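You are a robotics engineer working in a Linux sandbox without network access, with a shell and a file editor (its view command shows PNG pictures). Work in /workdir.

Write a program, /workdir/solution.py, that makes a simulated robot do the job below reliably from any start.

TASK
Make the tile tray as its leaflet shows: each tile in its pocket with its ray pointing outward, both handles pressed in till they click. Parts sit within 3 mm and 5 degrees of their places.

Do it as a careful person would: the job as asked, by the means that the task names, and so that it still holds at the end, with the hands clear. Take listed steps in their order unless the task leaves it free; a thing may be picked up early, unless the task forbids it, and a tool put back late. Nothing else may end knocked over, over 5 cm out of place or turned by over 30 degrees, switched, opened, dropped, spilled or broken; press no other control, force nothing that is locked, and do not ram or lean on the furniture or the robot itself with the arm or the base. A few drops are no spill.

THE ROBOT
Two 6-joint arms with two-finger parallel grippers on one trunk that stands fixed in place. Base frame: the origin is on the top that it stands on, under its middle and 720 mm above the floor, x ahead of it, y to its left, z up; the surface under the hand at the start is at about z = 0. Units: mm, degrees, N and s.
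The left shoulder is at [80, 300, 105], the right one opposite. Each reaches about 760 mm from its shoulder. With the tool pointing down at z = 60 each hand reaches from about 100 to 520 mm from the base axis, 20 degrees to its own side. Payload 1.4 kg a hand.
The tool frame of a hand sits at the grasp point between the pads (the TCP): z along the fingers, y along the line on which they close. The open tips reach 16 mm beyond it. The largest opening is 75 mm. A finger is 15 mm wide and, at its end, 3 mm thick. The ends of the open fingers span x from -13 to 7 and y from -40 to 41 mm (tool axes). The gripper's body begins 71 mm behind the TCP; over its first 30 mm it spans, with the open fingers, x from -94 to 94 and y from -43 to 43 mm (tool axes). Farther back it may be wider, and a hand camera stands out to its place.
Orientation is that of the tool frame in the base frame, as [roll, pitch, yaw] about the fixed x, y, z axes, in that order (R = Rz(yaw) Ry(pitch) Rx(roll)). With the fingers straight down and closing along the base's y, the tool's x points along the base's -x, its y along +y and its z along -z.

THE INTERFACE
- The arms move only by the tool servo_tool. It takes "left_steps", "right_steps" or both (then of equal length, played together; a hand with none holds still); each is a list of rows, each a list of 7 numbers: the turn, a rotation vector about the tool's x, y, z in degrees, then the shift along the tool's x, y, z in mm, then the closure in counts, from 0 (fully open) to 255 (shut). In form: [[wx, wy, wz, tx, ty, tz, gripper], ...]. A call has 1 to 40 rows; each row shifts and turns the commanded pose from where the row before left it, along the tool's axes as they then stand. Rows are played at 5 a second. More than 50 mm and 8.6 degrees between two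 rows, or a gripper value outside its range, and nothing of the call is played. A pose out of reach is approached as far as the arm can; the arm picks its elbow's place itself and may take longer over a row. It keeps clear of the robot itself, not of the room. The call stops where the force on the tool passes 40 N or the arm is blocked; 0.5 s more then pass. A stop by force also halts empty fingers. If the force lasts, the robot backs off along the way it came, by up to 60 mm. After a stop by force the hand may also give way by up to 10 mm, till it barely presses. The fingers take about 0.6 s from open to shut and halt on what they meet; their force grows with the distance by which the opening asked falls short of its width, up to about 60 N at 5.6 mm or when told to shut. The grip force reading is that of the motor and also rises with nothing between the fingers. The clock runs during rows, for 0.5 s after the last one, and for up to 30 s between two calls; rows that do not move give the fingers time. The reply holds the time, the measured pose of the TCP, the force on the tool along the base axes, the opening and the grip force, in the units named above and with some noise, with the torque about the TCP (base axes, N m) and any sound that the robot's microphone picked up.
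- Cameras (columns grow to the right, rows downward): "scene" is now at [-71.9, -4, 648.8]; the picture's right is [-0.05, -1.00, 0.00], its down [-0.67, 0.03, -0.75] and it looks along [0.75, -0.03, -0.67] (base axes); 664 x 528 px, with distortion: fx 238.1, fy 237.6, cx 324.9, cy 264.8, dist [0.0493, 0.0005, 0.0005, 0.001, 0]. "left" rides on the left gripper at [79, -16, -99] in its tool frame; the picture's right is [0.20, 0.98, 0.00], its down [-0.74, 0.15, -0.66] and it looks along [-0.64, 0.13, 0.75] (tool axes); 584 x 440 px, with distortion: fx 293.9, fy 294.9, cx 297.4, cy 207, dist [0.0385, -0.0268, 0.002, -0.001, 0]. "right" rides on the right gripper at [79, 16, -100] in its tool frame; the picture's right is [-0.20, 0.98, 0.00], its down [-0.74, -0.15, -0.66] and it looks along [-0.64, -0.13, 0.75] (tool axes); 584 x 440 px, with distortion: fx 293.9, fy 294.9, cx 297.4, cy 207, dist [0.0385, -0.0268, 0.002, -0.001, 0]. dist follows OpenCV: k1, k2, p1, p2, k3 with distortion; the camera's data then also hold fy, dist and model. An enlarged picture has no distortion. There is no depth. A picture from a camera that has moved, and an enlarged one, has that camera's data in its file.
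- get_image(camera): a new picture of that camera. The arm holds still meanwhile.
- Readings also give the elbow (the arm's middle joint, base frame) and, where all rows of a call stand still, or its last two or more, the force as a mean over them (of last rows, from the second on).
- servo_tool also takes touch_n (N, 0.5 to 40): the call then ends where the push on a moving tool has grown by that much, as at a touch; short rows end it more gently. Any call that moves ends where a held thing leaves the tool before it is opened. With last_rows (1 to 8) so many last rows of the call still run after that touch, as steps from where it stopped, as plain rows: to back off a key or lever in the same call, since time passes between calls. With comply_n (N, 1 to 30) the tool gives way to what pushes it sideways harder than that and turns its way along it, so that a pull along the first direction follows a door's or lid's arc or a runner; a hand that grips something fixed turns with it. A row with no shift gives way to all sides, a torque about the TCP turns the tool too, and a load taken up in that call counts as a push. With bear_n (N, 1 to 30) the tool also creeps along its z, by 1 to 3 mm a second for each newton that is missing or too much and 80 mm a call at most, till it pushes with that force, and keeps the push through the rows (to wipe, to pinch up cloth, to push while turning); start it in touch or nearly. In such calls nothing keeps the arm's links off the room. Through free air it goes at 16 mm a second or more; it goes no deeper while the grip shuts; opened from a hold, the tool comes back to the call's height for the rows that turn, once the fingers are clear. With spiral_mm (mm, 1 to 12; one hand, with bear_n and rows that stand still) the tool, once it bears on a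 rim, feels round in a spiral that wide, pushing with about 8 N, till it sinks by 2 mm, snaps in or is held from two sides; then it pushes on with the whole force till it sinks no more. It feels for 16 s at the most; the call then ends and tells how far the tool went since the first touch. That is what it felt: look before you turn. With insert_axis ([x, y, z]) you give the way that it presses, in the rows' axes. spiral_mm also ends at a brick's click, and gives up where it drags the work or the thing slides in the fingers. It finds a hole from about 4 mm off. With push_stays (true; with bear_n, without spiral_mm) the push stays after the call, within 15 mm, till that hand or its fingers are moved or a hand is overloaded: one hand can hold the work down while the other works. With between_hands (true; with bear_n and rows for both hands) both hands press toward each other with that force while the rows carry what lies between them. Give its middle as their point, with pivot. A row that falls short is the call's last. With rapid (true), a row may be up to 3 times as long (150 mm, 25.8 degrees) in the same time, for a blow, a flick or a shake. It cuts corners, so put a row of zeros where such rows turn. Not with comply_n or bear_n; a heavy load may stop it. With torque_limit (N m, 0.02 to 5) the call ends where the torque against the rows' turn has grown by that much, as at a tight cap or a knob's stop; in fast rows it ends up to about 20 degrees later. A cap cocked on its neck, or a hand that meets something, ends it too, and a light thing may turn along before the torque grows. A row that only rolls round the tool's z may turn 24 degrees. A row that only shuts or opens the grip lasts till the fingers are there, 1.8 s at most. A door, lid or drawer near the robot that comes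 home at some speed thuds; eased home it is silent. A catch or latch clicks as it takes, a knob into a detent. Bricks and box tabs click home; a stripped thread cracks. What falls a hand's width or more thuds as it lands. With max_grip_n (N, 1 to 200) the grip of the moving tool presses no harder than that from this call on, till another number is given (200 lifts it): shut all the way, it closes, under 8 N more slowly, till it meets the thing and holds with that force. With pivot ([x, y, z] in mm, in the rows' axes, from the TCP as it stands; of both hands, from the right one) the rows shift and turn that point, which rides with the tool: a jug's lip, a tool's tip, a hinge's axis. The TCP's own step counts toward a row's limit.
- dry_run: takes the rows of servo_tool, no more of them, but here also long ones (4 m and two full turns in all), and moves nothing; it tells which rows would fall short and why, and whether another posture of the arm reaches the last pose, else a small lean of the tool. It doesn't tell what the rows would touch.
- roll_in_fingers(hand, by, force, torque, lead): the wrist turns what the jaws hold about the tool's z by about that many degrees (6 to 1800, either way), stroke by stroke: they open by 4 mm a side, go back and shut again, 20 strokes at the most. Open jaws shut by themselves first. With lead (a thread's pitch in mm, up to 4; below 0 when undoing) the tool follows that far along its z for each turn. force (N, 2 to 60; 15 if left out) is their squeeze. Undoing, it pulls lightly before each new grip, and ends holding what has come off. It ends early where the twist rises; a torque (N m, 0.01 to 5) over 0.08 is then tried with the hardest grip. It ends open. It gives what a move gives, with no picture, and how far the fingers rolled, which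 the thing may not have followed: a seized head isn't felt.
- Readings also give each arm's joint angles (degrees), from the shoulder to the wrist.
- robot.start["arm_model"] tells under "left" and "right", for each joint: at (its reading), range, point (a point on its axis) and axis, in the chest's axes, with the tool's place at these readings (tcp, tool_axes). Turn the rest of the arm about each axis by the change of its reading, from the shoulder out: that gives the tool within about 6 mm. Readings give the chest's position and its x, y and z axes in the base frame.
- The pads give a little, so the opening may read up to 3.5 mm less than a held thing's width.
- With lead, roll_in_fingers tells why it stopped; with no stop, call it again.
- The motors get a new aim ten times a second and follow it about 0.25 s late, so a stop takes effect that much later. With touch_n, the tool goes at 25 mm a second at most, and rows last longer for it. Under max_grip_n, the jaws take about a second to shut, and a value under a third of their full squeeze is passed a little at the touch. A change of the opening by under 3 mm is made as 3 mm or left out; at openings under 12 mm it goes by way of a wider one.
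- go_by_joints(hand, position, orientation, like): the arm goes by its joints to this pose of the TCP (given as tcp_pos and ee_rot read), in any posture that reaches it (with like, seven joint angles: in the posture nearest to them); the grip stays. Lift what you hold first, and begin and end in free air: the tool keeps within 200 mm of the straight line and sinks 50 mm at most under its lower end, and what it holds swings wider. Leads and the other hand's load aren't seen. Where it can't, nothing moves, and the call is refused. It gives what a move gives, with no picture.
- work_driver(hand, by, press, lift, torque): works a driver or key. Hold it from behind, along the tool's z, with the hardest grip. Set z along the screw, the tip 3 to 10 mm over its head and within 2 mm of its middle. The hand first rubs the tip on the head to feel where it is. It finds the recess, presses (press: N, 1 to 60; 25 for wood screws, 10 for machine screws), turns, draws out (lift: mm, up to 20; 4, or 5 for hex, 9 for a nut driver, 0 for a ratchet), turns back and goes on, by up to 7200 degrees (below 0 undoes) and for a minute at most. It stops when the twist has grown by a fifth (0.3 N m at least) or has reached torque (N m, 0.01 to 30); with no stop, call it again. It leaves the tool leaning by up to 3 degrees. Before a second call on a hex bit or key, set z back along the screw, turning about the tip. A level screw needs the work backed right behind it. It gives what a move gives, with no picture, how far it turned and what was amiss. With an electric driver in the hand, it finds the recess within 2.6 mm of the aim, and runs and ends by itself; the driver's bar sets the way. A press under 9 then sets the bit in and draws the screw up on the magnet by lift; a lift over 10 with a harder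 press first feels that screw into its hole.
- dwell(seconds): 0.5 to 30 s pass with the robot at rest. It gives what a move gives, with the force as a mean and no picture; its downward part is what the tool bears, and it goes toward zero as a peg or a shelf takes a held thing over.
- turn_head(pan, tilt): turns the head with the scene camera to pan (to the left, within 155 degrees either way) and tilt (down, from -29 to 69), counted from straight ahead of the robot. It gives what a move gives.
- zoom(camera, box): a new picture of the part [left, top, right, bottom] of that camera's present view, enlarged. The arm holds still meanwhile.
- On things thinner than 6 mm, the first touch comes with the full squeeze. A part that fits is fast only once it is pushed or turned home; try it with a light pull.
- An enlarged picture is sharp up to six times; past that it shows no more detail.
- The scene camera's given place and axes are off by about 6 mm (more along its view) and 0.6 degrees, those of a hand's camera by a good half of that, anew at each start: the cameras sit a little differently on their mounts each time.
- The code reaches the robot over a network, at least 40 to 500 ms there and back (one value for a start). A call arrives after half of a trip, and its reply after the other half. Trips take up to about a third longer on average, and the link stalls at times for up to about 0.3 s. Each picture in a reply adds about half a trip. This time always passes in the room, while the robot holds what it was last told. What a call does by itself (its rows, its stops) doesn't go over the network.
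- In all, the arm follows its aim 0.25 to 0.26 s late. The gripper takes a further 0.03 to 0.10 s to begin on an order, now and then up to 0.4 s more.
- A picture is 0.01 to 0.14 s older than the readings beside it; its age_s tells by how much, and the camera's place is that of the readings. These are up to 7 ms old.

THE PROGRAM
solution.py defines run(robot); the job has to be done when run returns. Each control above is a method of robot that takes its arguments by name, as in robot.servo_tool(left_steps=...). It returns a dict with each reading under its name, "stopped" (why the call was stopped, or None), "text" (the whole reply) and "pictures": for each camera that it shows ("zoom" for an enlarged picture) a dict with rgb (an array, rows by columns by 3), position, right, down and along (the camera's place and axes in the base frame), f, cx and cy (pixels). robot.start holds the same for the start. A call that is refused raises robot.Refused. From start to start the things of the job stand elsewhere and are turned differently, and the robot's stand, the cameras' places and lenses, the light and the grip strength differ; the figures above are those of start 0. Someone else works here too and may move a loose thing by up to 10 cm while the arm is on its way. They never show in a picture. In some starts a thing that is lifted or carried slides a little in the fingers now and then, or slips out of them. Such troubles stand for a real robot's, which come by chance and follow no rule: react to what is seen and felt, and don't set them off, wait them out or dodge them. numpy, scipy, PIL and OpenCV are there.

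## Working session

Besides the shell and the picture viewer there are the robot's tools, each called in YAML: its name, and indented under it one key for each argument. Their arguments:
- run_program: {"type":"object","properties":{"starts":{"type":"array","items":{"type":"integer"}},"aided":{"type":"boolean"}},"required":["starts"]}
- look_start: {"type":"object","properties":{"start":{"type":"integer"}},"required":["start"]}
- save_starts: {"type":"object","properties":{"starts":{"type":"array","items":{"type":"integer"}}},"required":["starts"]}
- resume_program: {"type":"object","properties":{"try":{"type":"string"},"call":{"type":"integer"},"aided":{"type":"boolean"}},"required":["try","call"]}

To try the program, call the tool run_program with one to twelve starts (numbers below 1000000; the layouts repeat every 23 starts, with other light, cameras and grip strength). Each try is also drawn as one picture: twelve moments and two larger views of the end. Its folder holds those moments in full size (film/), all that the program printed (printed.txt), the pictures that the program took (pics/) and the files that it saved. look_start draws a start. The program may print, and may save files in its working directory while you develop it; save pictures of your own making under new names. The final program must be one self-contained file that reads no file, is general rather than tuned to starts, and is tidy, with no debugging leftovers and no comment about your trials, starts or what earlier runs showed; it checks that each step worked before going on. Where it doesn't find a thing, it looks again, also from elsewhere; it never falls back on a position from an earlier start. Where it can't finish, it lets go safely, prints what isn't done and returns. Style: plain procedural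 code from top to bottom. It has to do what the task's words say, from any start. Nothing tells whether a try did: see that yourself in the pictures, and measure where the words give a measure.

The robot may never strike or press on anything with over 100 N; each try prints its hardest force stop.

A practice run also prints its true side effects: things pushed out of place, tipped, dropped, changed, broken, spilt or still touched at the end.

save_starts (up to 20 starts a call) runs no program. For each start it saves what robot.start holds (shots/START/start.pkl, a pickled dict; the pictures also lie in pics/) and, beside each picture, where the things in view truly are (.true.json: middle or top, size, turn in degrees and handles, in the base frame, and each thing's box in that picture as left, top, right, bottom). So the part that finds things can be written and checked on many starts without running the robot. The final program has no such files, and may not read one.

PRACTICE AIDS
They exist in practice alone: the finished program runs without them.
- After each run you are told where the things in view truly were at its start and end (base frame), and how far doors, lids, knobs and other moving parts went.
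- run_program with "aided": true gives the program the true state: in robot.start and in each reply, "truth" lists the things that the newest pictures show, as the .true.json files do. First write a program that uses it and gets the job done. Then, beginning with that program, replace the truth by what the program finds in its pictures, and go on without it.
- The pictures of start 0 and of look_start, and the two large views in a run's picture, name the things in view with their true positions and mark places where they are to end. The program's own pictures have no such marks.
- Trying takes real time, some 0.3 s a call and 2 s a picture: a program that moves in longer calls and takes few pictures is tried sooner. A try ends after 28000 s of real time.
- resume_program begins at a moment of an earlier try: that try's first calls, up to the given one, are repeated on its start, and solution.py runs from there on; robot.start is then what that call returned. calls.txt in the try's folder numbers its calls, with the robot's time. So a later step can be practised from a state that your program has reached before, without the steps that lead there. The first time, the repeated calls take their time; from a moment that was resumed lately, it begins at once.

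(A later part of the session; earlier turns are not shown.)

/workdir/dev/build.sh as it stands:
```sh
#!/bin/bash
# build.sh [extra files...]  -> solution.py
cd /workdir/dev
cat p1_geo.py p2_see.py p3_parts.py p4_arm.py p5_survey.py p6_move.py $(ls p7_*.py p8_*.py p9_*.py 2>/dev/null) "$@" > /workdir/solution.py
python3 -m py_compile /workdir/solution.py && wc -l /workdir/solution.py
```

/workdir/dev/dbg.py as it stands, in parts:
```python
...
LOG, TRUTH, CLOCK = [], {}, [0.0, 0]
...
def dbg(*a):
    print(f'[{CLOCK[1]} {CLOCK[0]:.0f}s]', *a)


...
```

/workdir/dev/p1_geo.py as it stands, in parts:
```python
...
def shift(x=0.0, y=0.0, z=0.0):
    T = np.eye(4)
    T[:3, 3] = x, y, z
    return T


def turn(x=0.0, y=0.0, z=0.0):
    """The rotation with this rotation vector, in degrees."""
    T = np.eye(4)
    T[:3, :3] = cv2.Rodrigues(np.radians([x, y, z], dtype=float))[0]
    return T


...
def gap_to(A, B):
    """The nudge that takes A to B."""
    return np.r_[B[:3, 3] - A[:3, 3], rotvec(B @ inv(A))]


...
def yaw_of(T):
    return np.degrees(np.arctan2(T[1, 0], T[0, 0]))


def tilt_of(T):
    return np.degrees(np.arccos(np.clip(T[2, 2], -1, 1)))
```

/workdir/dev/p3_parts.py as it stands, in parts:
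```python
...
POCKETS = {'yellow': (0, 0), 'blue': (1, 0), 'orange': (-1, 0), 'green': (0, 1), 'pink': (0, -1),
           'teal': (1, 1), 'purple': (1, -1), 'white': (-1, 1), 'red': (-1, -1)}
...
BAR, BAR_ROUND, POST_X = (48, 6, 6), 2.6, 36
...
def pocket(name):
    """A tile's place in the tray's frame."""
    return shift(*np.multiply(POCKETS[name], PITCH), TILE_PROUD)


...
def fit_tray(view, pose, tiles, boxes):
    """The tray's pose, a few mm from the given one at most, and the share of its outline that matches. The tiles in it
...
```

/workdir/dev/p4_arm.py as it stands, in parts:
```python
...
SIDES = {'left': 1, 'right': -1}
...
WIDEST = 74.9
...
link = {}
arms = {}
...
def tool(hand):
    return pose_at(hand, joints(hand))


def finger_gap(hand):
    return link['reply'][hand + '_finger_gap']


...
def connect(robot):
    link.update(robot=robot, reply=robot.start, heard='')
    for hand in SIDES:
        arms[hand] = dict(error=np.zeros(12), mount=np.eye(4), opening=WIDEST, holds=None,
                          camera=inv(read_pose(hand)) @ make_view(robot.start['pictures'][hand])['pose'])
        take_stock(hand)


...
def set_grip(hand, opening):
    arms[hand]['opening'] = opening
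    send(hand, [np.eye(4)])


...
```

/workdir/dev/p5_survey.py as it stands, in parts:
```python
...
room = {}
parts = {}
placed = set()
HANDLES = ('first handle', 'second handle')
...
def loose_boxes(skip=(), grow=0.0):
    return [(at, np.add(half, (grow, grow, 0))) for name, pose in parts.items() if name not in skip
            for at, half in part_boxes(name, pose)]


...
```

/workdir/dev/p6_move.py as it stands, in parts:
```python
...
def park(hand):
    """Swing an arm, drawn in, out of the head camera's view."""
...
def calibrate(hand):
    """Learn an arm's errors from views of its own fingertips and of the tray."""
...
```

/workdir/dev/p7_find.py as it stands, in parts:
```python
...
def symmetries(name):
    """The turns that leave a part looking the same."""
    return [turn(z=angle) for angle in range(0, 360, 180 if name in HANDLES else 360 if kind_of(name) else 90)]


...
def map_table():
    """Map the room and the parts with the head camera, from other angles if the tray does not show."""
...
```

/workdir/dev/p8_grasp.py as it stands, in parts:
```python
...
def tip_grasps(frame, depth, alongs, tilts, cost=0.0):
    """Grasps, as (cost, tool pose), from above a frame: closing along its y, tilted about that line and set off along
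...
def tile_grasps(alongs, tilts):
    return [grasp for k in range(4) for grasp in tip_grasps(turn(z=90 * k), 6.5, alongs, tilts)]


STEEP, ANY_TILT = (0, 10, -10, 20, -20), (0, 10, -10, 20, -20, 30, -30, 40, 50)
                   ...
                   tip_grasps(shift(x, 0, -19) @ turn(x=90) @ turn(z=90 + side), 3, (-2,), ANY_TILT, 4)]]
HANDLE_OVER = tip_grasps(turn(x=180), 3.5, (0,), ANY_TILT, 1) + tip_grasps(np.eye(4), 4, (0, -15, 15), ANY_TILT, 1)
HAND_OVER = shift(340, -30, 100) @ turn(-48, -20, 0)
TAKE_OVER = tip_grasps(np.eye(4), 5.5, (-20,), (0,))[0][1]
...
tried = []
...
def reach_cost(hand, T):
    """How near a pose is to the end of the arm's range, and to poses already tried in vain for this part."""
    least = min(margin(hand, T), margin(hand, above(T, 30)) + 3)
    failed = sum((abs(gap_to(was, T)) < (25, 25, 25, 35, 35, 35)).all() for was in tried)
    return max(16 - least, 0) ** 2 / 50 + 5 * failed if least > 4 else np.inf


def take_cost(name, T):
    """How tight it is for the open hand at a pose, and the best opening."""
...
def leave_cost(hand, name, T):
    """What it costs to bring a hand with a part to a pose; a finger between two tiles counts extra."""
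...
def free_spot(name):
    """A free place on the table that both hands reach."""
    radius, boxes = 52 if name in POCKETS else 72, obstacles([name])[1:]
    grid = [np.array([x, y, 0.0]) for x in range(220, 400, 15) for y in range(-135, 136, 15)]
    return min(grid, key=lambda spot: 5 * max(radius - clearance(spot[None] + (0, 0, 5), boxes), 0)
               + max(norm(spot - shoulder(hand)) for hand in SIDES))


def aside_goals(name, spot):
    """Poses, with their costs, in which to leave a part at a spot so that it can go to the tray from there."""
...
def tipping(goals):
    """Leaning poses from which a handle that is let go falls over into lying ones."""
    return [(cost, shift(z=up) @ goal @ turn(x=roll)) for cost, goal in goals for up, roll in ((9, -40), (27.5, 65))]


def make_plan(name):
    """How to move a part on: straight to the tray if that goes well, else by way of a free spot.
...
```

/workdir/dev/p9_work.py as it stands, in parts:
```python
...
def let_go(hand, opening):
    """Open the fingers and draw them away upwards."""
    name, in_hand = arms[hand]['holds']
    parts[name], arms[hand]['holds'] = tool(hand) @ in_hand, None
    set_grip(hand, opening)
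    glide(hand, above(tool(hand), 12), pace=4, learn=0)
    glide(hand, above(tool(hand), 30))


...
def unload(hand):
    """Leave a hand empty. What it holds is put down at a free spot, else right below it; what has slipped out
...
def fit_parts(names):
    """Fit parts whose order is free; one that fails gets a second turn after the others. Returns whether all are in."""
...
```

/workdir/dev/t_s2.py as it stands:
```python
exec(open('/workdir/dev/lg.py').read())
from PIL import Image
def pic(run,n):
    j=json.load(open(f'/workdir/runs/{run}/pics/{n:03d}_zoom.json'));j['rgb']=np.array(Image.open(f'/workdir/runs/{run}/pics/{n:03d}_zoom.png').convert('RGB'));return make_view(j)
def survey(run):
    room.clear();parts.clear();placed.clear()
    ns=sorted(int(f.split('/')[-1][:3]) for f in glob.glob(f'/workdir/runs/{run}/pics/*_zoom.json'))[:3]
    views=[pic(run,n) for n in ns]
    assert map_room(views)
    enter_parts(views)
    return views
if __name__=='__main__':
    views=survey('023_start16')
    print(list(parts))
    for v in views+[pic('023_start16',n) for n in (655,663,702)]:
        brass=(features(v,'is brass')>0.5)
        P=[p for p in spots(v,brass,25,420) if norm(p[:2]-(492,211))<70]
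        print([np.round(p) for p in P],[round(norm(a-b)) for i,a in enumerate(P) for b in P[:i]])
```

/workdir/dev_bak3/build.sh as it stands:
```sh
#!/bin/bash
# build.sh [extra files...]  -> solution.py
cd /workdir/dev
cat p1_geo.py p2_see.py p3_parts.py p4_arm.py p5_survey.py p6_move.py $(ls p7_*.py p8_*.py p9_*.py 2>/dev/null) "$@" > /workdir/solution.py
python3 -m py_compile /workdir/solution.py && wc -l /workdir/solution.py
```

View /workdir/pics/m.png

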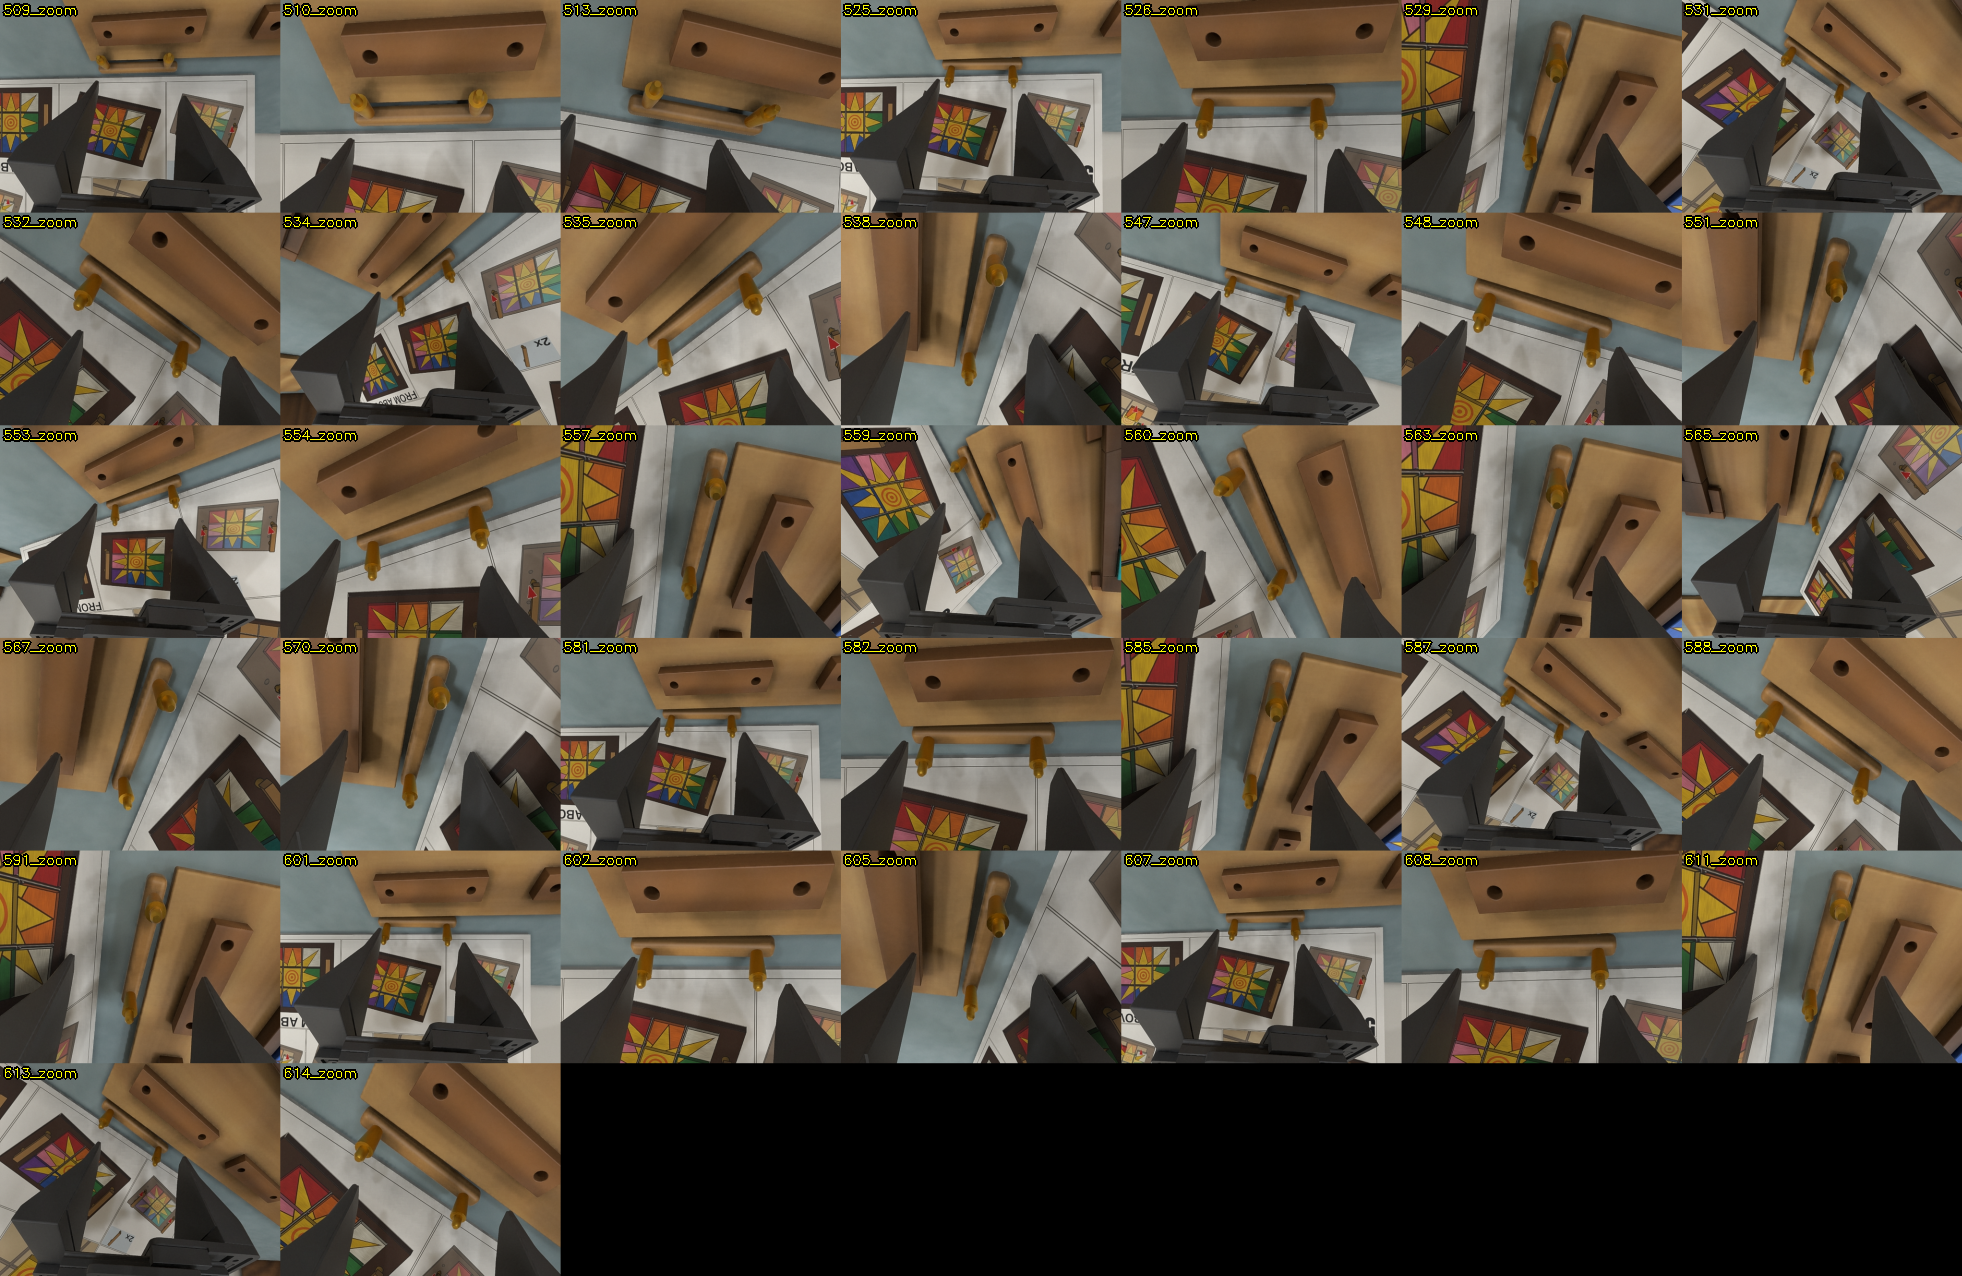

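```bash
cd /workdir/dev; python3 - <<'E'
s=open('p9_work.py').read()
old='''    """Open the fingers and draw them away upwards."""
    name, in_hand = arms[hand]['holds']
    parts[name], arms[hand]['holds'] = tool(hand) @ in_hand, None
    set_grip(hand, opening)
'''
new='''    """Open the fingers, wider if they then pinch something else such as a pocket's walls, and draw them away upwards."""
    name, in_hand = arms[hand]['holds']
    parts[name], arms[hand]['holds'] = tool(hand) @ in_hand, None
    set_grip(hand, opening)
    for _ in range(2):
        if finger_gap(hand) > arms[hand]['opening'] + 0.8 and link['reply'][hand + '_grasp_force'] > 7:
            set_grip(hand, finger_gap(hand) + 4)
'''
assert s.count(old)==1
open('p9_work.py','w').write(s.replace(old,new))
s=open('p8_grasp.py').read()
old="HANDLE_OVER = tip_grasps(turn(x=180), 3.5, (0,), ANY_TILT, 1) + tip_grasps(np.eye(4), 4, (0, -15, 15), ANY_TILT, 1)\n"
new='''HANDLE_OVER = (tip_grasps(turn(x=180), 3.5, (0,), ANY_TILT, 1) + tip_grasps(np.eye(4), 4, (0, -15, 15), ANY_TILT, 1)
               + [grasp for x in (-POST_X, POST_X) for side in (0, 90) for grasp in
                  tip_grasps(shift(x, 0, -24) @ turn(x=180) @ turn(z=side), 7, (0,), ANY_TILT, 4 + (side == 0))])
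'''
assert s.count(old)==1
open('p8_grasp.py','w').write(s.replace(old,new))
E
cat > t_s6.py <<'E'
exec(open('/workdir/dev/t_s2.py').read().split("if __name__")[0])
survey('025_start40')
for h in SIDES: arms[h]=dict(error=np.zeros(12),mount=np.eye(4),opening=WIDEST,holds=None)
print('leaflet',room['leaflet'][:3,3],yaw_of(room['leaflet']),'tray',room['tray'][:3,3])
for n in POCKETS: parts[n]=room['tray']@pocket(n);placed.add(n)
parts['first handle']=room['tray']@shift(0,98,27);placed.add('first handle')
o=room['tray'][:2,3]-(310,247)
n='second handle'
for x in (521,517,526,535):
  parts[n]=shift(x+o[0],173+o[1],6)@turn(z=88)@turn(x=180)
  tried.clear()
  for k in range(3):
    t=time.time();p=make_plan(n)
    if not p: print(x,None);break
    T=p['start']@p['grasp'];G=p['goal']@p['grasp']
    print(x,(p['hand'],p['purpose'],round(p['cost'],1),p['opening'],'tight',round(take_cost(n,T)[0],1),p['grasp'][:3,3],'z',T[:3,2],'y',T[:3,1],'goal',p['goal'][:3,3],round(yaw_of(p['goal'])),round(tilt_of(p['goal'])),'z',G[:3,2],'y',G[:3,1]),round(time.time()-t,1),'s')
    tried.append(T)
E
python3 t_s6.py
```

```text
leaflet [528. 102.   0.] 0.0 tray [292. 242.  24.]
521 ('left', 'set aside', np.float64(15.6), 40, 'tight', np.float64(0.6), array([-34.5,  -0. , -33. ]), 'z', array([ 0.,  0., -1.]), 'y', array([-1.  ,  0.03, -0.  ]), 'goal', array([230.39,   6.  ,  15.  ]), -60, 130, 'z', array([ 0.66,  0.38, -0.64]), 'y', array([0.56, 0.32, 0.77])) 0.2 s
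521 ('left', 'set aside', np.float64(16.7), 40, 'tight', np.float64(2.7), array([ 34.7 ,  -0.  , -33.97]), 'z', array([-0.01, -0.17, -0.98]), 'y', array([ 1.  , -0.03,  0.  ]), 'goal', array([230.39,   6.  ,  15.  ]), -60, 130, 'z', array([ 0.74,  0.23, -0.63]), 'y', array([0.56, 0.32, 0.77])) 0.3 s
521 ('left', 'set aside', np.float64(18.3), 40, 'tight', np.float64(5.8), array([ 37.5,  -0. , -33. ]), 'z', array([ 0.,  0., -1.]), 'y', array([-1.  ,  0.03, -0.  ]), 'goal', array([220., -12.,  15.]), 180, 130, 'z', array([-0.  , -0.77, -0.64]), 'y', array([-0.  , -0.64,  0.77])) 0.3 s
517 ('left', 'set aside', np.float64(12.5), 40, 'tight', 0.0, array([ 37.5,  -0. , -33. ]), 'z', array([ 0.,  0., -1.]), 'y', array([-1.  ,  0.03, -0.  ]), 'goal', array([220., -12.,  15.]), 180, 130, 'z', array([-0.  , -0.77, -0.64]), 'y', array([-0.  , -0.64,  0.77])) 0.2 s
517 ('left', 'set aside', np.float64(13.5), 40, 'tight', np.float64(0.5), array([-37.3 ,  -0.  , -33.97]), 'z', array([-0.01, -0.17, -0.98]), 'y', array([ 1.  , -0.03,  0.  ]), 'goal', array([230.39,   6.  ,  15.  ]), -60, 130, 'z', array([ 0.74,  0.23, -0.63]), 'y', array([0.56, 0.32, 0.77])) 0.2 s
517 ('left', 'set aside', np.float64(13.6), 40, 'tight', 0.0, array([ 34.7 ,  -0.  , -33.97]), 'z', array([-0.01, -0.17, -0.98]), 'y', array([ 1.  , -0.03,  0.  ]), 'goal', array([230.39,   6.  ,  15.  ]), -60, 130, 'z', array([ 0.74,  0.23, -0.63]), 'y', array([0.56, 0.32, 0.77])) 0.2 s
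526 ('left', 'set aside', np.float64(31.1), 40, 'tight', np.float64(15.9), array([-34.5,  -0. , -33. ]), 'z', array([ 0.,  0., -1.]), 'y', array([-1.  ,  0.03, -0.  ]), 'goal', array([230.39,   6.  ,  15.  ]), -60, 130, 'z', array([ 0.66,  0.38, -0.64]), 'y', array([0.56, 0.32, 0.77])) 0.3 s
526 ('left', 'set aside', np.float64(36.1), 40, 'tight', np.float64(15.9), array([-34.5,  -0. , -33. ]), 'z', array([ 0.,  0., -1.]), 'y', array([-1.  ,  0.03, -0.  ]), 'goal', array([230.39,   6.  ,  15.  ]), -60, 130, 'z', array([ 0.66,  0.38, -0.64]), 'y', array([0.56, 0.32, 0.77])) 0.3 s
526 ('left', 'set aside', np.float64(38.0), 40, 'tight', np.float64(23.4), array([ 34.7 ,  -0.  , -33.97]), 'z', array([-0.01, -0.17, -0.98]), 'y', array([ 1.  , -0.03,  0.  ]), 'goal', array([230.39,   6.  ,  15.  ]), -60, 130, 'z', array([ 0.74,  0.23, -0.63]), 'y', array([0.56, 0.32, 0.77])) 0.3 s
535 None
```

```bash
cd /workdir/dev; cat > t_s7.py <<'E'
exec(open('/workdir/dev/t_s6.py').read().split("for x in (521")[0])
for x in (521,535):
  parts[n]=shift(x+o[0],173+o[1],6)@turn(z=88)@turn(x=180)
  goals=aside_goals(n,free_spot(n));tg=tipping(goals)
  print([round(float(c),1) for c,_ in goals])
  for start in (parts[n]@s for s in symmetries(n)):
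    for c,g in HANDLE_OVER[-36:]:
        T=start@g
        if abs(T[1,1])<0.9 or T[0,2]<0.1: continue
        print(x,round(c,1),T[:3,3],T[:3,2],T[:3,0],'reach',round(reach_cost('left',T),1),'take',take_cost(n,T),'leave',round(min(e+leave_cost('left',n,G@g) for e,G in tg),1),round(min(e+leave_cost('left',n,G@g) for e,G in goals),1))
E
python3 t_s7.py
```

```text
leaflet [528. 102.   0.] 0.0 tray [292. 242.  24.]
[0.0, 0.0, 0.0, 0.0, 0.0, 0.0, 0.0, 0.0, 0.0, 0.0, 0.0, 0.7, 1.1, 12.0, 12.0, 12.0, 12.0, 12.0]
521 4.7 [497.49 132.17  39.47] [ 0.17 -0.01 -0.98] [ 0.98 -0.03  0.17] reach inf take (inf, 20) leave 0.0 inf
521 6.8 [494.87 132.26  39.44] [ 0.34 -0.01 -0.94] [ 0.94 -0.03  0.34] reach inf take (0.0, 40) leave 0.0 inf
521 10.2 [492.45 132.35  38.91] [ 0.5  -0.02 -0.87] [ 0.87 -0.03  0.5 ] reach inf take (0.0, 40) leave 0.0 inf
521 4.7 [500.   204.13  39.47] [ 0.17 -0.01 -0.98] [ 0.98 -0.03  0.17] reach inf take (inf, 20) leave 0.0 inf
521 6.8 [497.38 204.22  39.44] [ 0.34 -0.01 -0.94] [ 0.94 -0.03  0.34] reach inf take (0.0, 40) leave 0.0 inf
521 10.2 [494.96 204.3   38.91] [ 0.5  -0.02 -0.87] [ 0.87 -0.03  0.5 ] reach inf take (0.0, 40) leave 0.0 inf
521 4.7 [502.96 204.02  39.97] [ 0.17 -0.01 -0.98] [-0.98  0.03 -0.17] reach 0.0 take (inf, 20) leave inf inf
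521 6.8 [500.2  204.12  40.43] [ 0.34 -0.01 -0.94] [-0.94  0.03 -0.34] reach 0.0 take (0.0, 40) leave inf inf
521 10.2 [497.56 204.21  40.36] [ 0.5  -0.02 -0.87] [-0.87  0.03 -0.5 ] reach 0.0 take (0.0, 40) leave inf inf
521 15.1 [495.13 204.3   39.76] [ 0.64 -0.02 -0.77] [-0.77  0.03 -0.64] reach 0.0 take (0.0, 40) leave inf inf
521 21.4 [492.97 204.37  38.65] [ 0.77 -0.03 -0.64] [-0.64  0.02 -0.77] reach 0.0 take (inf, 20) leave inf inf
521 4.7 [500.44 132.07  39.97] [ 0.17 -0.01 -0.98] [-0.98  0.03 -0.17] reach 0.1 take (inf, 20) leave inf inf
521 6.8 [497.68 132.16  40.43] [ 0.34 -0.01 -0.94] [-0.94  0.03 -0.34] reach 0.0 take (0.0, 40) leave inf inf
521 10.2 [495.05 132.26  40.36] [ 0.5  -0.02 -0.87] [-0.87  0.03 -0.5 ] reach 0.0 take (0.0, 40) leave inf inf
521 15.1 [492.61 132.34  39.76] [ 0.64 -0.02 -0.77] [-0.77  0.03 -0.64] reach 0.0 take (0.0, 40) leave inf inf
521 21.4 [490.46 132.42  38.65] [ 0.77 -0.03 -0.64] [-0.64  0.02 -0.77] reach 0.0 take (inf, 20) leave inf inf
[0.0, 0.0, 0.0, 0.0, 0.0, 0.0, 0.0, 0.0, 0.0, 0.0, 0.0, 0.7, 1.1, 12.0, 12.0, 12.0, 12.0, 12.0]
535 4.7 [511.49 132.17  39.47] [ 0.17 -0.01 -0.98] [ 0.98 -0.03  0.17] reach inf take (inf, 20) leave 0.0 inf
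535 6.8 [508.87 132.26  39.44] [ 0.34 -0.01 -0.94] [ 0.94 -0.03  0.34] reach inf take (0.0, 40) leave 0.0 inf
535 10.2 [506.45 132.35  38.91] [ 0.5  -0.02 -0.87] [ 0.87 -0.03  0.5 ] reach inf take (0.0, 40) leave 0.0 inf
535 4.7 [514.   204.13  39.47] [ 0.17 -0.01 -0.98] [ 0.98 -0.03  0.17] reach inf take (inf, 20) leave 0.0 inf
535 6.8 [511.38 204.22  39.44] [ 0.34 -0.01 -0.94] [ 0.94 -0.03  0.34] reach inf take (0.0, 40) leave 0.0 inf
535 10.2 [508.96 204.3   38.91] [ 0.5  -0.02 -0.87] [ 0.87 -0.03  0.5 ] reach inf take (0.0, 40) leave 0.0 inf
535 4.7 [516.96 204.02  39.97] [ 0.17 -0.01 -0.98] [-0.98  0.03 -0.17] reach 0.0 take (inf, 20) leave inf inf
535 6.8 [514.2  204.12  40.43] [ 0.34 -0.01 -0.94] [-0.94  0.03 -0.34] reach 0.0 take (np.float64(38.317053319802945), 20) leave inf inf
535 10.2 [511.56 204.21  40.36] [ 0.5  -0.02 -0.87] [-0.87  0.03 -0.5 ] reach 0.0 take (0.0, 40) leave inf inf
535 15.1 [509.13 204.3   39.76] [ 0.64 -0.02 -0.77] [-0.77  0.03 -0.64] reach 0.0 take (0.0, 40) leave inf inf
535 21.4 [506.97 204.37  38.65] [ 0.77 -0.03 -0.64] [-0.64  0.02 -0.77] reach 0.0 take (inf, 20) leave inf inf
535 4.7 [514.44 132.07  39.97] [ 0.17 -0.01 -0.98] [-0.98  0.03 -0.17] reach inf take (inf, 20) leave inf inf
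535 6.8 [511.68 132.16  40.43] [ 0.34 -0.01 -0.94] [-0.94  0.03 -0.34] reach 0.0 take (np.float64(18.532275759092297), 40) leave inf inf
535 10.2 [509.05 132.26  40.36] [ 0.5  -0.02 -0.87] [-0.87  0.03 -0.5 ] reach 0.0 take (0.0, 40) leave inf inf
535 15.1 [506.61 132.34  39.76] [ 0.64 -0.02 -0.77] [-0.77  0.03 -0.64] reach 0.0 take (0.0, 40) leave inf inf
535 21.4 [504.46 132.42  38.65] [ 0.77 -0.03 -0.64] [-0.64  0.02 -0.77] reach 0.0 take (inf, 20) leave inf inf
```

```bash
cd /workdir/dev; python3 - <<'E'
s=open('p8_grasp.py').read()
old='''for side in (0, 90) for grasp in
                  tip_grasps(shift(x, 0, -24) @ turn(x=180) @ turn(z=side), 7, (0,), ANY_TILT, 4 + (side == 0))])
'''
new='''for k in range(4) for grasp in
                  tip_grasps(shift(x, 0, -24) @ turn(x=180) @ turn(z=90 * k), 7, (0,), ANY_TILT, 6 - 2 * (k % 2))])
'''
assert s.count(old)==1
open('p8_grasp.py','w').write(s.replace(old,new))
E
python3 t_s6.py
```

```text
leaflet [528. 102.   0.] 0.0 tray [292. 242.  24.]
521 ('left', 'set aside', np.float64(12.8), 40, 'tight', 0.0, array([-36.  ,  -4.06, -34.43]), 'z', array([ 0.34, -0.01, -0.94]), 'y', array([0.03, 1.  , 0.  ]), 'goal', array([209.61,  -6.  ,  15.  ]), 120, 130, 'z', array([-0.43, -0.25, -0.87]), 'y', array([-0.5 ,  0.87, -0.  ])) 0.2 s
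521 ('left', 'set aside', np.float64(12.8), 40, 'tight', 0.0, array([ 36.  ,  -4.06, -34.43]), 'z', array([ 0.34, -0.01, -0.94]), 'y', array([0.03, 1.  , 0.  ]), 'goal', array([209.61,  -6.  ,  15.  ]), 120, 130, 'z', array([-0.43, -0.25, -0.87]), 'y', array([-0.5 ,  0.87, -0.  ])) 0.2 s
521 ('left', 'set aside', np.float64(13.3), 40, 'tight', np.float64(0.6), array([ 34.5,  -0. , -33. ]), 'z', array([ 0.,  0., -1.]), 'y', array([-1.  ,  0.03,  0.  ]), 'goal', array([212.29,  -9.19,  15.  ]), 140, 130, 'z', array([-0.49, -0.59, -0.64]), 'y', array([ 0.41,  0.49, -0.77])) 0.3 s
517 ('left', 'set aside', np.float64(12.1), 40, 'tight', 0.0, array([-37.5,  -0. , -33. ]), 'z', array([ 0.,  0., -1.]), 'y', array([-1.  ,  0.03,  0.  ]), 'goal', array([212.29,  -9.19,  15.  ]), 140, 130, 'z', array([-0.49, -0.59, -0.64]), 'y', array([ 0.41,  0.49, -0.77])) 0.2 s
517 ('left', 'set aside', np.float64(12.4), 40, 'tight', 0.0, array([ 34.5,  -0. , -33. ]), 'z', array([ 0.,  0., -1.]), 'y', array([-1.  ,  0.03,  0.  ]), 'goal', array([212.29,  -9.19,  15.  ]), 140, 130, 'z', array([-0.49, -0.59, -0.64]), 'y', array([ 0.41,  0.49, -0.77])) 0.2 s
517 ('left', 'set aside', np.float64(12.7), 40, 'tight', np.float64(0.0), array([ 34.5,  -0. , -33. ]), 'z', array([ 0., -0., -1.]), 'y', array([ 1.  , -0.03,  0.  ]), 'goal', array([212.29,  -9.19,  15.  ]), 140, 130, 'z', array([-0.49, -0.59, -0.64]), 'y', array([ 0.41,  0.49, -0.77])) 0.2 s
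526 ('left', 'set aside', np.float64(12.8), 40, 'tight', 0.0, array([-36.  ,  -4.06, -34.43]), 'z', array([ 0.34, -0.01, -0.94]), 'y', array([0.03, 1.  , 0.  ]), 'goal', array([209.61,  -6.  ,  15.  ]), 120, 130, 'z', array([-0.43, -0.25, -0.87]), 'y', array([-0.5 ,  0.87, -0.  ])) 0.2 s
526 ('left', 'set aside', np.float64(12.8), 40, 'tight', np.float64(0.0), array([ 36.  ,  -4.06, -34.43]), 'z', array([ 0.34, -0.01, -0.94]), 'y', array([0.03, 1.  , 0.  ]), 'goal', array([209.61,  -6.  ,  15.  ]), 120, 130, 'z', array([-0.43, -0.25, -0.87]), 'y', array([-0.5 ,  0.87, -0.  ])) 0.3 s
526 ('left', 'set aside', np.float64(17.8), 40, 'tight', 0.0, array([-36.  ,  -4.06, -34.43]), 'z', array([ 0.34, -0.01, -0.94]), 'y', array([0.03, 1.  , 0.  ]), 'goal', array([209.61,  -6.  ,  15.  ]), 120, 130, 'z', array([-0.43, -0.25, -0.87]), 'y', array([-0.5 ,  0.87, -0.  ])) 0.3 s
535 ('left', 'set aside', np.float64(16.2), 40, 'tight', 0.0, array([-36.  ,  -6.7 , -34.36]), 'z', array([ 0.5 , -0.02, -0.87]), 'y', array([0.03, 1.  , 0.  ]), 'goal', array([209.61,  -6.  ,  15.  ]), 120, 130, 'z', array([-0.3 , -0.17, -0.94]), 'y', array([-0.5 ,  0.87, -0.  ])) 0.2 s
535 ('left', 'set aside', np.float64(16.2), 40, 'tight', 0.0, array([ 36.  ,  -6.7 , -34.36]), 'z', array([ 0.5 , -0.02, -0.87]), 'y', array([0.03, 1.  , 0.  ]), 'goal', array([208.18,  -2.08,  15.  ]), 100, 130, 'z', array([-0.34, -0.06, -0.94]), 'y', array([-0.17,  0.98, -0.  ])) 0.3 s
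535 ('left', 'set aside', np.float64(21.2), 40, 'tight', 0.0, array([-36.  ,  -6.7 , -34.36]), 'z', array([ 0.5 , -0.02, -0.87]), 'y', array([0.03, 1.  , 0.  ]), 'goal', array([209.61,  -6.  ,  15.  ]), 120, 130, 'z', array([-0.3 , -0.17, -0.94]), 'y', array([-0.5 ,  0.87, -0.  ])) 0.3 s
```

```bash
cd /workdir/dev; cat > x7.py <<'E'


class Fresh:
    """dev: a robot whose start holds pictures, for resumed runs"""
    def __init__(self, robot):
        self.robot, self.Refused = robot, robot.Refused
        self.start = dict(robot.start)
        self.start['pictures'] = {c: robot.get_image(camera=c)['pictures'][c] for c in ('left', 'right', 'scene')}

    def __getattr__(self, name):
        return getattr(self.robot, name)


def _run(robot):
    connect(robot)
    if finger_gap('left') < 60:
        arms['left'].update(opening=0, holds=('blue', np.eye(4)))
        let_go('left', 50.5)
        dbg('after', finger_gap('left'), TRUTH['tray frame'], TRUTH['blue tile'])
        return
    map_table()
    for name in POCKETS:
        parts[name] = room['tray'] @ pocket(name)
        placed.add(name)
    dbg({n: parts[n][:3, 3] for n in HANDLES if n in parts})
    far = max((parts[n] for n in HANDLES if n in parts), key=lambda p: p[0, 3])
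    parts['first handle'] = room['tray'] @ shift(0, 98, 27)
    parts.pop('second handle', None)
    if far[0, 3] > 450:
        parts['second handle'] = far
    placed.add('first handle')
    saved = {n: parts.pop(n) for n in POCKETS}
    for hand in SIDES:
        calibrate(hand)
    parts.update(saved)
    dbg('RESULT', fit_parts(HANDLES))
    for hand in SIDES:
        unload(hand)
        park(hand)
    robot.turn_head(pan=30, tilt=50)


_run2 = run


def run(robot):
    _run2(Fresh(robot))
E
./build.sh dbg.py dbg2.py x7.py
```

```text
2028 /workdir/solution.py
```

resume_program:
  try: "025_start43"
  call: 116
  aided: true

```text
start 43: the program ran to its end; ended at 213 s after 7 calls; force stops 0; side effects: none; picture: runs/027_start43/film.png
truly, at the start (base frame, mm): teal tile middle [493.0, 462.0, 15.0], turned 31.0 degrees; blue tile middle [229.0, 479.0, 12.0], turned -175.0 degrees; purple tile middle [312.0, -407.0, 15.0], turned 149.0 degrees; green tile middle [415.0, -427.0, 15.0], turned 114.0 degrees; yellow tile middle [306.0, 344.0, 15.0], turned -6.0 degrees; pink tile middle [257.0, -215.0, 15.0], turned 96.0 degrees; white tile middle [466.0, 325.0, 15.0], turned -162.0 degrees; orange tile middle [458.0, -226.0, 15.0], turned 166.0 degrees; red tile middle [385.0, 441.0, 15.0], turned 104.0 degrees; tray handle middle [480.0, 178.0, 16.0], turned 92.0 degrees; tray handle middle [471.0, -76.0, 6.0], turned 141.0 degrees; tile parts board middle [375.0, -340.0, 5.0], turned -90.0 degrees; tile work board middle [355.0, 245.0, 11.0], turned -90.0 degrees; tray frame middle [310.0, 147.0, 17.0], turned -90.0 degrees; tile tray leaflet middle [640.0, 10.0, 133.0], turned -90.0 degrees
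truly, at the end (base frame, mm): teal tile middle [493.0, 462.0, 15.0], turned 30.0 degrees; blue tile middle [363.0, 147.0, 24.0], turned -90.0 degrees; purple tile middle [312.0, -407.0, 15.0], turned 149.0 degrees; green tile middle [415.0, -427.0, 15.0], turned 114.0 degrees; yellow tile middle [310.0, 147.0, 24.0], turned -90.0 degrees; pink tile middle [257.0, -215.0, 15.0], turned 96.0 degrees; white tile middle [466.0, 325.0, 15.0], turned -162.0 degrees; orange tile middle [458.0, -226.0, 15.0], turned 166.0 degrees; tray handle middle [480.0, 178.0, 16.0], turned 90.0 degrees; tray handle middle [471.0, -76.0, 6.0], turned 141.0 degrees; tray frame middle [310.0, 147.0, 17.0], turned -90.0 degrees; tile work board middle [355.0, 245.0, 11.0], turned -90.0 degrees; tile parts board middle [375.0, -340.0, 5.0], turned -90.0 degrees; tile tray leaflet middle [640.0, 10.0, 133.0], turned -90.0 degrees
```

resume_program:
  try: "025_start40"
  call: 484
  aided: true

```text
start 40: the program ran to its end; ended at 826 s after 72 calls; force stops 0; side effects: none; picture: runs/028_start40/film.png
truly, at the start (base frame, mm): teal tile middle [382.0, 584.0, 12.0], turned 18.0 degrees; blue tile middle [275.0, 526.0, 15.0], turned -73.0 degrees; purple tile middle [414.0, -281.0, 15.0], turned -120.0 degrees; green tile middle [282.0, -165.0, 15.0], turned 98.0 degrees; yellow tile middle [476.0, 562.0, 15.0], turned -45.0 degrees; pink tile middle [318.0, -258.0, 15.0], turned 72.0 degrees; white tile middle [380.0, 430.0, 15.0], turned 92.0 degrees; orange tile middle [323.0, -355.0, 15.0], turned -17.0 degrees; red tile middle [464.0, 439.0, 15.0], turned 168.0 degrees; tray handle middle [510.0, 175.0, 15.0], turned 0.0 degrees; tray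 handle middle [469.0, 29.0, 6.0], turned -62.0 degrees; tile parts board middle [413.0, -280.0, 5.0], turned -95.0 degrees; tile work board middle [355.0, 345.0, 11.0], turned -90.0 degrees; tray frame middle [310.0, 247.0, 17.0], turned -90.0 degrees; order tray middle [430.0, 980.0, 195.0], turned -90.0 degrees
truly, at the end (base frame, mm): teal tile middle [364.0, 301.0, 24.0], turned -90.0 degrees; blue tile middle [363.0, 248.0, 24.0], turned -90.0 degrees; purple tile middle [364.0, 194.0, 24.0], turned -90.0 degrees; green tile middle [311.0, 300.0, 24.0], turned -90.0 degrees; yellow tile middle [310.0, 248.0, 24.0], turned -90.0 degrees; pink tile middle [311.0, 195.0, 24.0], turned -90.0 degrees; white tile middle [258.0, 300.0, 24.0], turned -90.0 degrees; orange tile middle [258.0, 247.0, 24.0], turned -90.0 degrees; red tile middle [257.0, 195.0, 24.0], turned -90.0 degrees; tray handle middle [521.0, 173.0, 21.0], turned -2.0 degrees; tray handle middle [310.0, 345.0, 36.0], turned -90.0 degrees; tile work board middle [355.0, 345.0, 11.0], turned -90.0 degrees; tray frame middle [311.0, 247.0, 17.0], turned -90.0 degrees; tile tray leaflet middle [640.0, 110.0, 133.0], turned -90.0 degrees
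```

```bash
cd /workdir; cat runs/027_start43/printed.txt | cut -c1-400 | grep -v '^ *$'; echo; cat runs/028_start40/printed.txt | cut -c1-250 | grep -v '^ *$'
```

```text
[0 0s]   let go; lag [ 0.  0.  0. -0.  0. -0.]
[4 213s] after 60.1 {'name': 'tray frame', 'centre': [310.0, 147.0, 17.0], 'size': [228.0, 182.0, 14.0], 'yaw': -90.0, 'tilt': 0, 'foot_top_z': [10.0, 24.0], 'call': 4} {'name': 'blue tile', 'centre': [363.0, 147.0, 24.0], 'size': [48.0, 48.0, 10.0], 'yaw': -90.0, 'tilt': 0, 'foot_top_z': [19.0, 29.0], 'call': 4}
[4 213s] end; cpu 0

[8 719s] survey 9 missing ['orange', 'green']
[8 719s] {'first handle': array([294. , 327.3,  52.2]), 'second handle': array([505.7, 165.7,  -2.8])}
[43 788s] cal left [ -1.9   1.2  -1.6  -0.8  -0.9   3.1 -24.1   5.7  -9.7  -0.9   0.1  -0. ] [-0.1 -0.5  2.1]
Traceback (most recent call last):
  File "solution.py", line 1914, in run
    _run(Spy(robot))
    ~~~~^^^^^^^^^^^^
  File "solution.py", line 2015, in _run
    calibrate(hand)
    ~~~~~~~~~^^^^^^
  File "solution.py", line 1899, in outer
    result = inner(*a, **kw)
  File "solution.py", line 1117, in calibrate
    raise RuntimeError(f'the {hand} hand did not find the tray')
RuntimeError: the right hand did not find the tray
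Traceback (most recent call last):
  File "solution.py", line 1914, in run
    _run(Spy(robot))
    ~~~~^^^^^^^^^^^^
  File "solution.py", line 2015, in _run
    calibrate(hand)
    ~~~~~~~~~^^^^^^
  File "solution.py", line 1899, in outer
    result = inner(*a, **kw)
  File "solution.py", line 1117, in calibrate
    raise RuntimeError(f'the {hand} hand did not find the tray')
RuntimeError: the right hand did not find the tray
[69 826s] end; cpu 15
```

```bash
cd /workdir/dev; python3 - <<'E'
s=open('x7.py').read()
s=s.replace('''    saved = {n: parts.pop(n) for n in POCKETS}
    for hand in SIDES:
        calibrate(hand)
    parts.update(saved)
''','''    inner = find_tray

    def filled(view, pose, boxes=()):
        found = [fit_tray(view, shift(*d) @ inner(view, pose, b)[0], set(POCKETS), loose_boxes(grow=2.5)) for b in ((), boxes) for d in ((0, 0, 0), (0, 0, -5))]
        seen, share = max(found, key=lambda f: f[1])
        dbg('cal view', round(share, 2), gap_to(pose, seen))
        return seen, share
    globals()['find_tray'] = filled
    for hand in SIDES:
        calibrate(hand)
    globals()['find_tray'] = inner
''')
open('x7.py','w').write(s)
E
./build.sh dbg.py dbg2.py x7.py
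```

```text
2035 /workdir/solution.py
```

resume_program:
  try: "025_start40"
  call: 484
  aided: true

```text
start 40: the program ran to its end; ended at 933 s after 124 calls; force stops 0; side effects: none; picture: runs/029_start40/film.png
truly, at the start (base frame, mm): teal tile middle [382.0, 584.0, 12.0], turned 18.0 degrees; blue tile middle [275.0, 526.0, 15.0], turned -73.0 degrees; purple tile middle [414.0, -281.0, 15.0], turned -120.0 degrees; green tile middle [282.0, -165.0, 15.0], turned 98.0 degrees; yellow tile middle [476.0, 562.0, 15.0], turned -45.0 degrees; pink tile middle [318.0, -258.0, 15.0], turned 72.0 degrees; white tile middle [380.0, 430.0, 15.0], turned 92.0 degrees; orange tile middle [323.0, -355.0, 15.0], turned -17.0 degrees; red tile middle [464.0, 439.0, 15.0], turned 168.0 degrees; tray handle middle [510.0, 175.0, 15.0], turned 0.0 degrees; tray handle middle [469.0, 29.0, 6.0], turned -62.0 degrees; tile parts board middle [413.0, -280.0, 5.0], turned -95.0 degrees; tile work board middle [355.0, 345.0, 11.0], turned -90.0 degrees; tray frame middle [310.0, 247.0, 17.0], turned -90.0 degrees; order tray middle [430.0, 980.0, 195.0], turned -90.0 degrees
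truly, at the end (base frame, mm): teal tile middle [364.0, 301.0, 24.0], turned -90.0 degrees; blue tile middle [363.0, 248.0, 24.0], turned -90.0 degrees; purple tile middle [364.0, 194.0, 24.0], turned -90.0 degrees; green tile middle [311.0, 300.0, 24.0], turned -90.0 degrees; yellow tile middle [310.0, 248.0, 24.0], turned -90.0 degrees; pink tile middle [311.0, 195.0, 24.0], turned -90.0 degrees; white tile middle [258.0, 300.0, 24.0], turned -90.0 degrees; orange tile middle [258.0, 247.0, 24.0], turned -90.0 degrees; red tile middle [257.0, 195.0, 24.0], turned -90.0 degrees; tray handle middle [311.0, 149.0, 36.0], turned 90.0 degrees; tray handle middle [310.0, 345.0, 36.0], turned -90.0 degrees; tile parts board middle [413.0, -280.0, 5.0], turned -95.0 degrees
```

```bash
cd /workdir; cat runs/029_start40/printed.txt | cut -c1-250 | grep -v '^ *$'
```

```text
[8 719s] survey 9 missing ['orange', 'green']
[8 719s] {'first handle': array([294.1, 327.1,  52.5]), 'second handle': array([505.6, 165.6,  -2.6])}
[25 759s]   low tray share 0.53
[25 759s] cal view 0.67 [ 9.5  9.   2.6  0.8  0.6 -1.1]
[25 759s]   low tray share 0.59
[25 759s] cal view 0.7 [ 4.6 -3.1 -3.   0.3  0.1 -0.4]
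[25 759s] cal view 0.91 [ 1.   0.1 -4.1 -0.6  0.8 -0.1]
[25 759s] cal view 0.96 [ 0.5  1.9 -1.5  0.8 -0.   0.4]
[25 759s] cal view 0.93 [ 2.1 -2.5 -0.4 -0.3  0.  -0.1]
[25 759s] cal view 1.0 [ 2.9 -1.4  0.   0.2  0.3  0.2]
[25 759s] cal left [ -0.2  -0.1   0.6  -1.7  -0.7   1.5 -18.6  -1.9   3.2  -0.2   0.2   0.1] [ 0.2 -0.7  1.5]
[39 788s]   low tray share 0.19
[39 788s]   low tray share 0.27
[39 788s]   low tray share 0.4
[39 788s]   low tray share 0.49
[39 788s] cal view 0.49 [18.9 12.3  4.  -0.5 -2.7  3. ]
[39 788s]   low tray share 0.28
[39 788s]   low tray share 0.3
[39 788s]   low tray share 0.56
[39 788s] cal view 0.62 [16.2 12.6  5.4 -0.2 -2.7  3.5]
[39 788s] cal view 0.88 [ 2.4 -0.8 -1.7 -0.3  0.2 -0.5]
[39 788s]   low tray share 0.56
[39 788s] cal view 0.91 [-1.2  1.  -1.1 -0.3 -0.2  0. ]
[39 788s] cal right [ -0.3  -1.4   1.8   0.3   1.   -3.8 -11.9  -3.3  -2.2  -0.1   0.3   0.1] [ 1.5 -3.5  1.9]
[43 800s]   examine left second handle [-0.3 -3.5  1.  -0.6 -1.2]
[43 800s] plan second handle [505.9 164.4   6. ] yaw -93 tilt 179 ('left', 'set aside', 12.9, 40, array([-36. ,  -4.1, -34.4]), 21)
[46 803s]   examine left second handle [ 1.7 -3.3 -0.3  1.4 -0.6]
[57 823s]   grip True 9.2 [-1.5  1.3 -1.9  0.1 -0.1 -0.2]
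[62 832s]   let go; lag [ 0.3  0.1 -0.2  0.2 -0.1 -0. ]
[68 842s]   examine left second handle [-3.3 -0.5  5.1 -0.2 -1.6]
[68 842s] plan second handle [216.8  -2.9   6. ] yaw 134 tilt 88 ('right', 'hand over', 0.5, 40, array([ 16.5, -12.5,   0. ]), 2)
[72 852s]   examine right second handle [ 0.4 -2.3  2.5  0.3 -0.5]
[76 858s]   grip True 12.0 [-0.  -0.5 -1.2 -0.   0.2  0. ]
[79 865s]     best_handle 1 1.67 [ 0.6 -0.   2.3 -0.  -1.7 -0. ]
[83 870s]     best_handle 2 1.42 [  4.7 -10.8   5.1  -0.1  -0.2  -0.2]
[83 870s]     best_handle 2 1.37 [ 1.1  0.2  0.4  1.1 -0.   0.6]
[83 870s]   offer [  5.7 -10.6   5.1   1.   -0.5   0.7]
[88 879s]   grip True 11.2 [ 0.4  0.8 -0.1  0.1  0.2  0.1]
[90 882s]   hand_over True
[96 892s]     best_handle 2 1.42 [ 1.8  2.8 -4.3  0.1  0.4  0.1]
[96 892s]   measure [-0.7  0.1 -0.7 -0.2 -0.   0.1] slid [ 1.8  2.8 -4.3  0.1  0.4  0.1] at [  2.  -97.4  43.2   0.2  -0.1   0. ] true [([311.0, 147.0, 69.0], 90.0, 1), ([310.0, 345.0, 36.0], -90.0, 0)] [311.0, 247.0, 17.0]
[101 897s]     best_handle 2 1.69 [ 1.  -0.2 -1.1  0.1 -0.3  0.1]
[101 897s]   measure [-1.2 -0.9 -0.9 -0.2 -0.1 -0.1] slid [ 1.  -2.9 -1.1  0.1 -0.3  0. ] at [  0.2 -99.5  24.6  -0.1  -0.1   0.2] true [([311.0, 148.0, 49.0], 90.0, 1), ([310.0, 345.0, 36.0], -90.0, 0)] [311.0, 247.0, 17.0]
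[105 900s]     best_handle 2 1.6 [-0.2 -0.  -0.   0.   0.2  0.2]
[105 900s]   measure [-1.1 -1.  -0.8 -0.1 -0.  -0.2] slid [-0.2  0.1 -0.  -0.1  0.2  0.1] at [ -0.  -98.2  22.9   0.   -0.1  -0.2] true [([310.0, 149.0, 47.0], 90.0, 1), ([310.0, 345.0, 36.0], -90.0, 0)] [311.0, 247.0, 17.0]
[105 900s]   line_up True
[112 909s] TEXT heard: snap
[113 910s] PRESS True [ 0.1 -0.1  0.1 -0.3 -1.2 -0.1] [1.5, 0.1, 18.8] [([311.0, 149.0, 36.0], 90.0, 0), ([310.0, 345.0, 36.0], -90.0, 0)]
[113 910s]   let go; lag [ 0.   0.1  0.9 -0.  -0.1  0. ]
[116 914s] RESULT True
[121 933s] end; cpu 26
```

```bash
cd /workdir/dev; mkdir -p ../dev_bak6; cp p*.py ../dev_bak6/; ./build.sh dbg.py dbg2.py; df -h /workdir | tail -1
```

```text
1981 /workdir/solution.py
/dev/vda        252G  9.1G   73G  12% /
```

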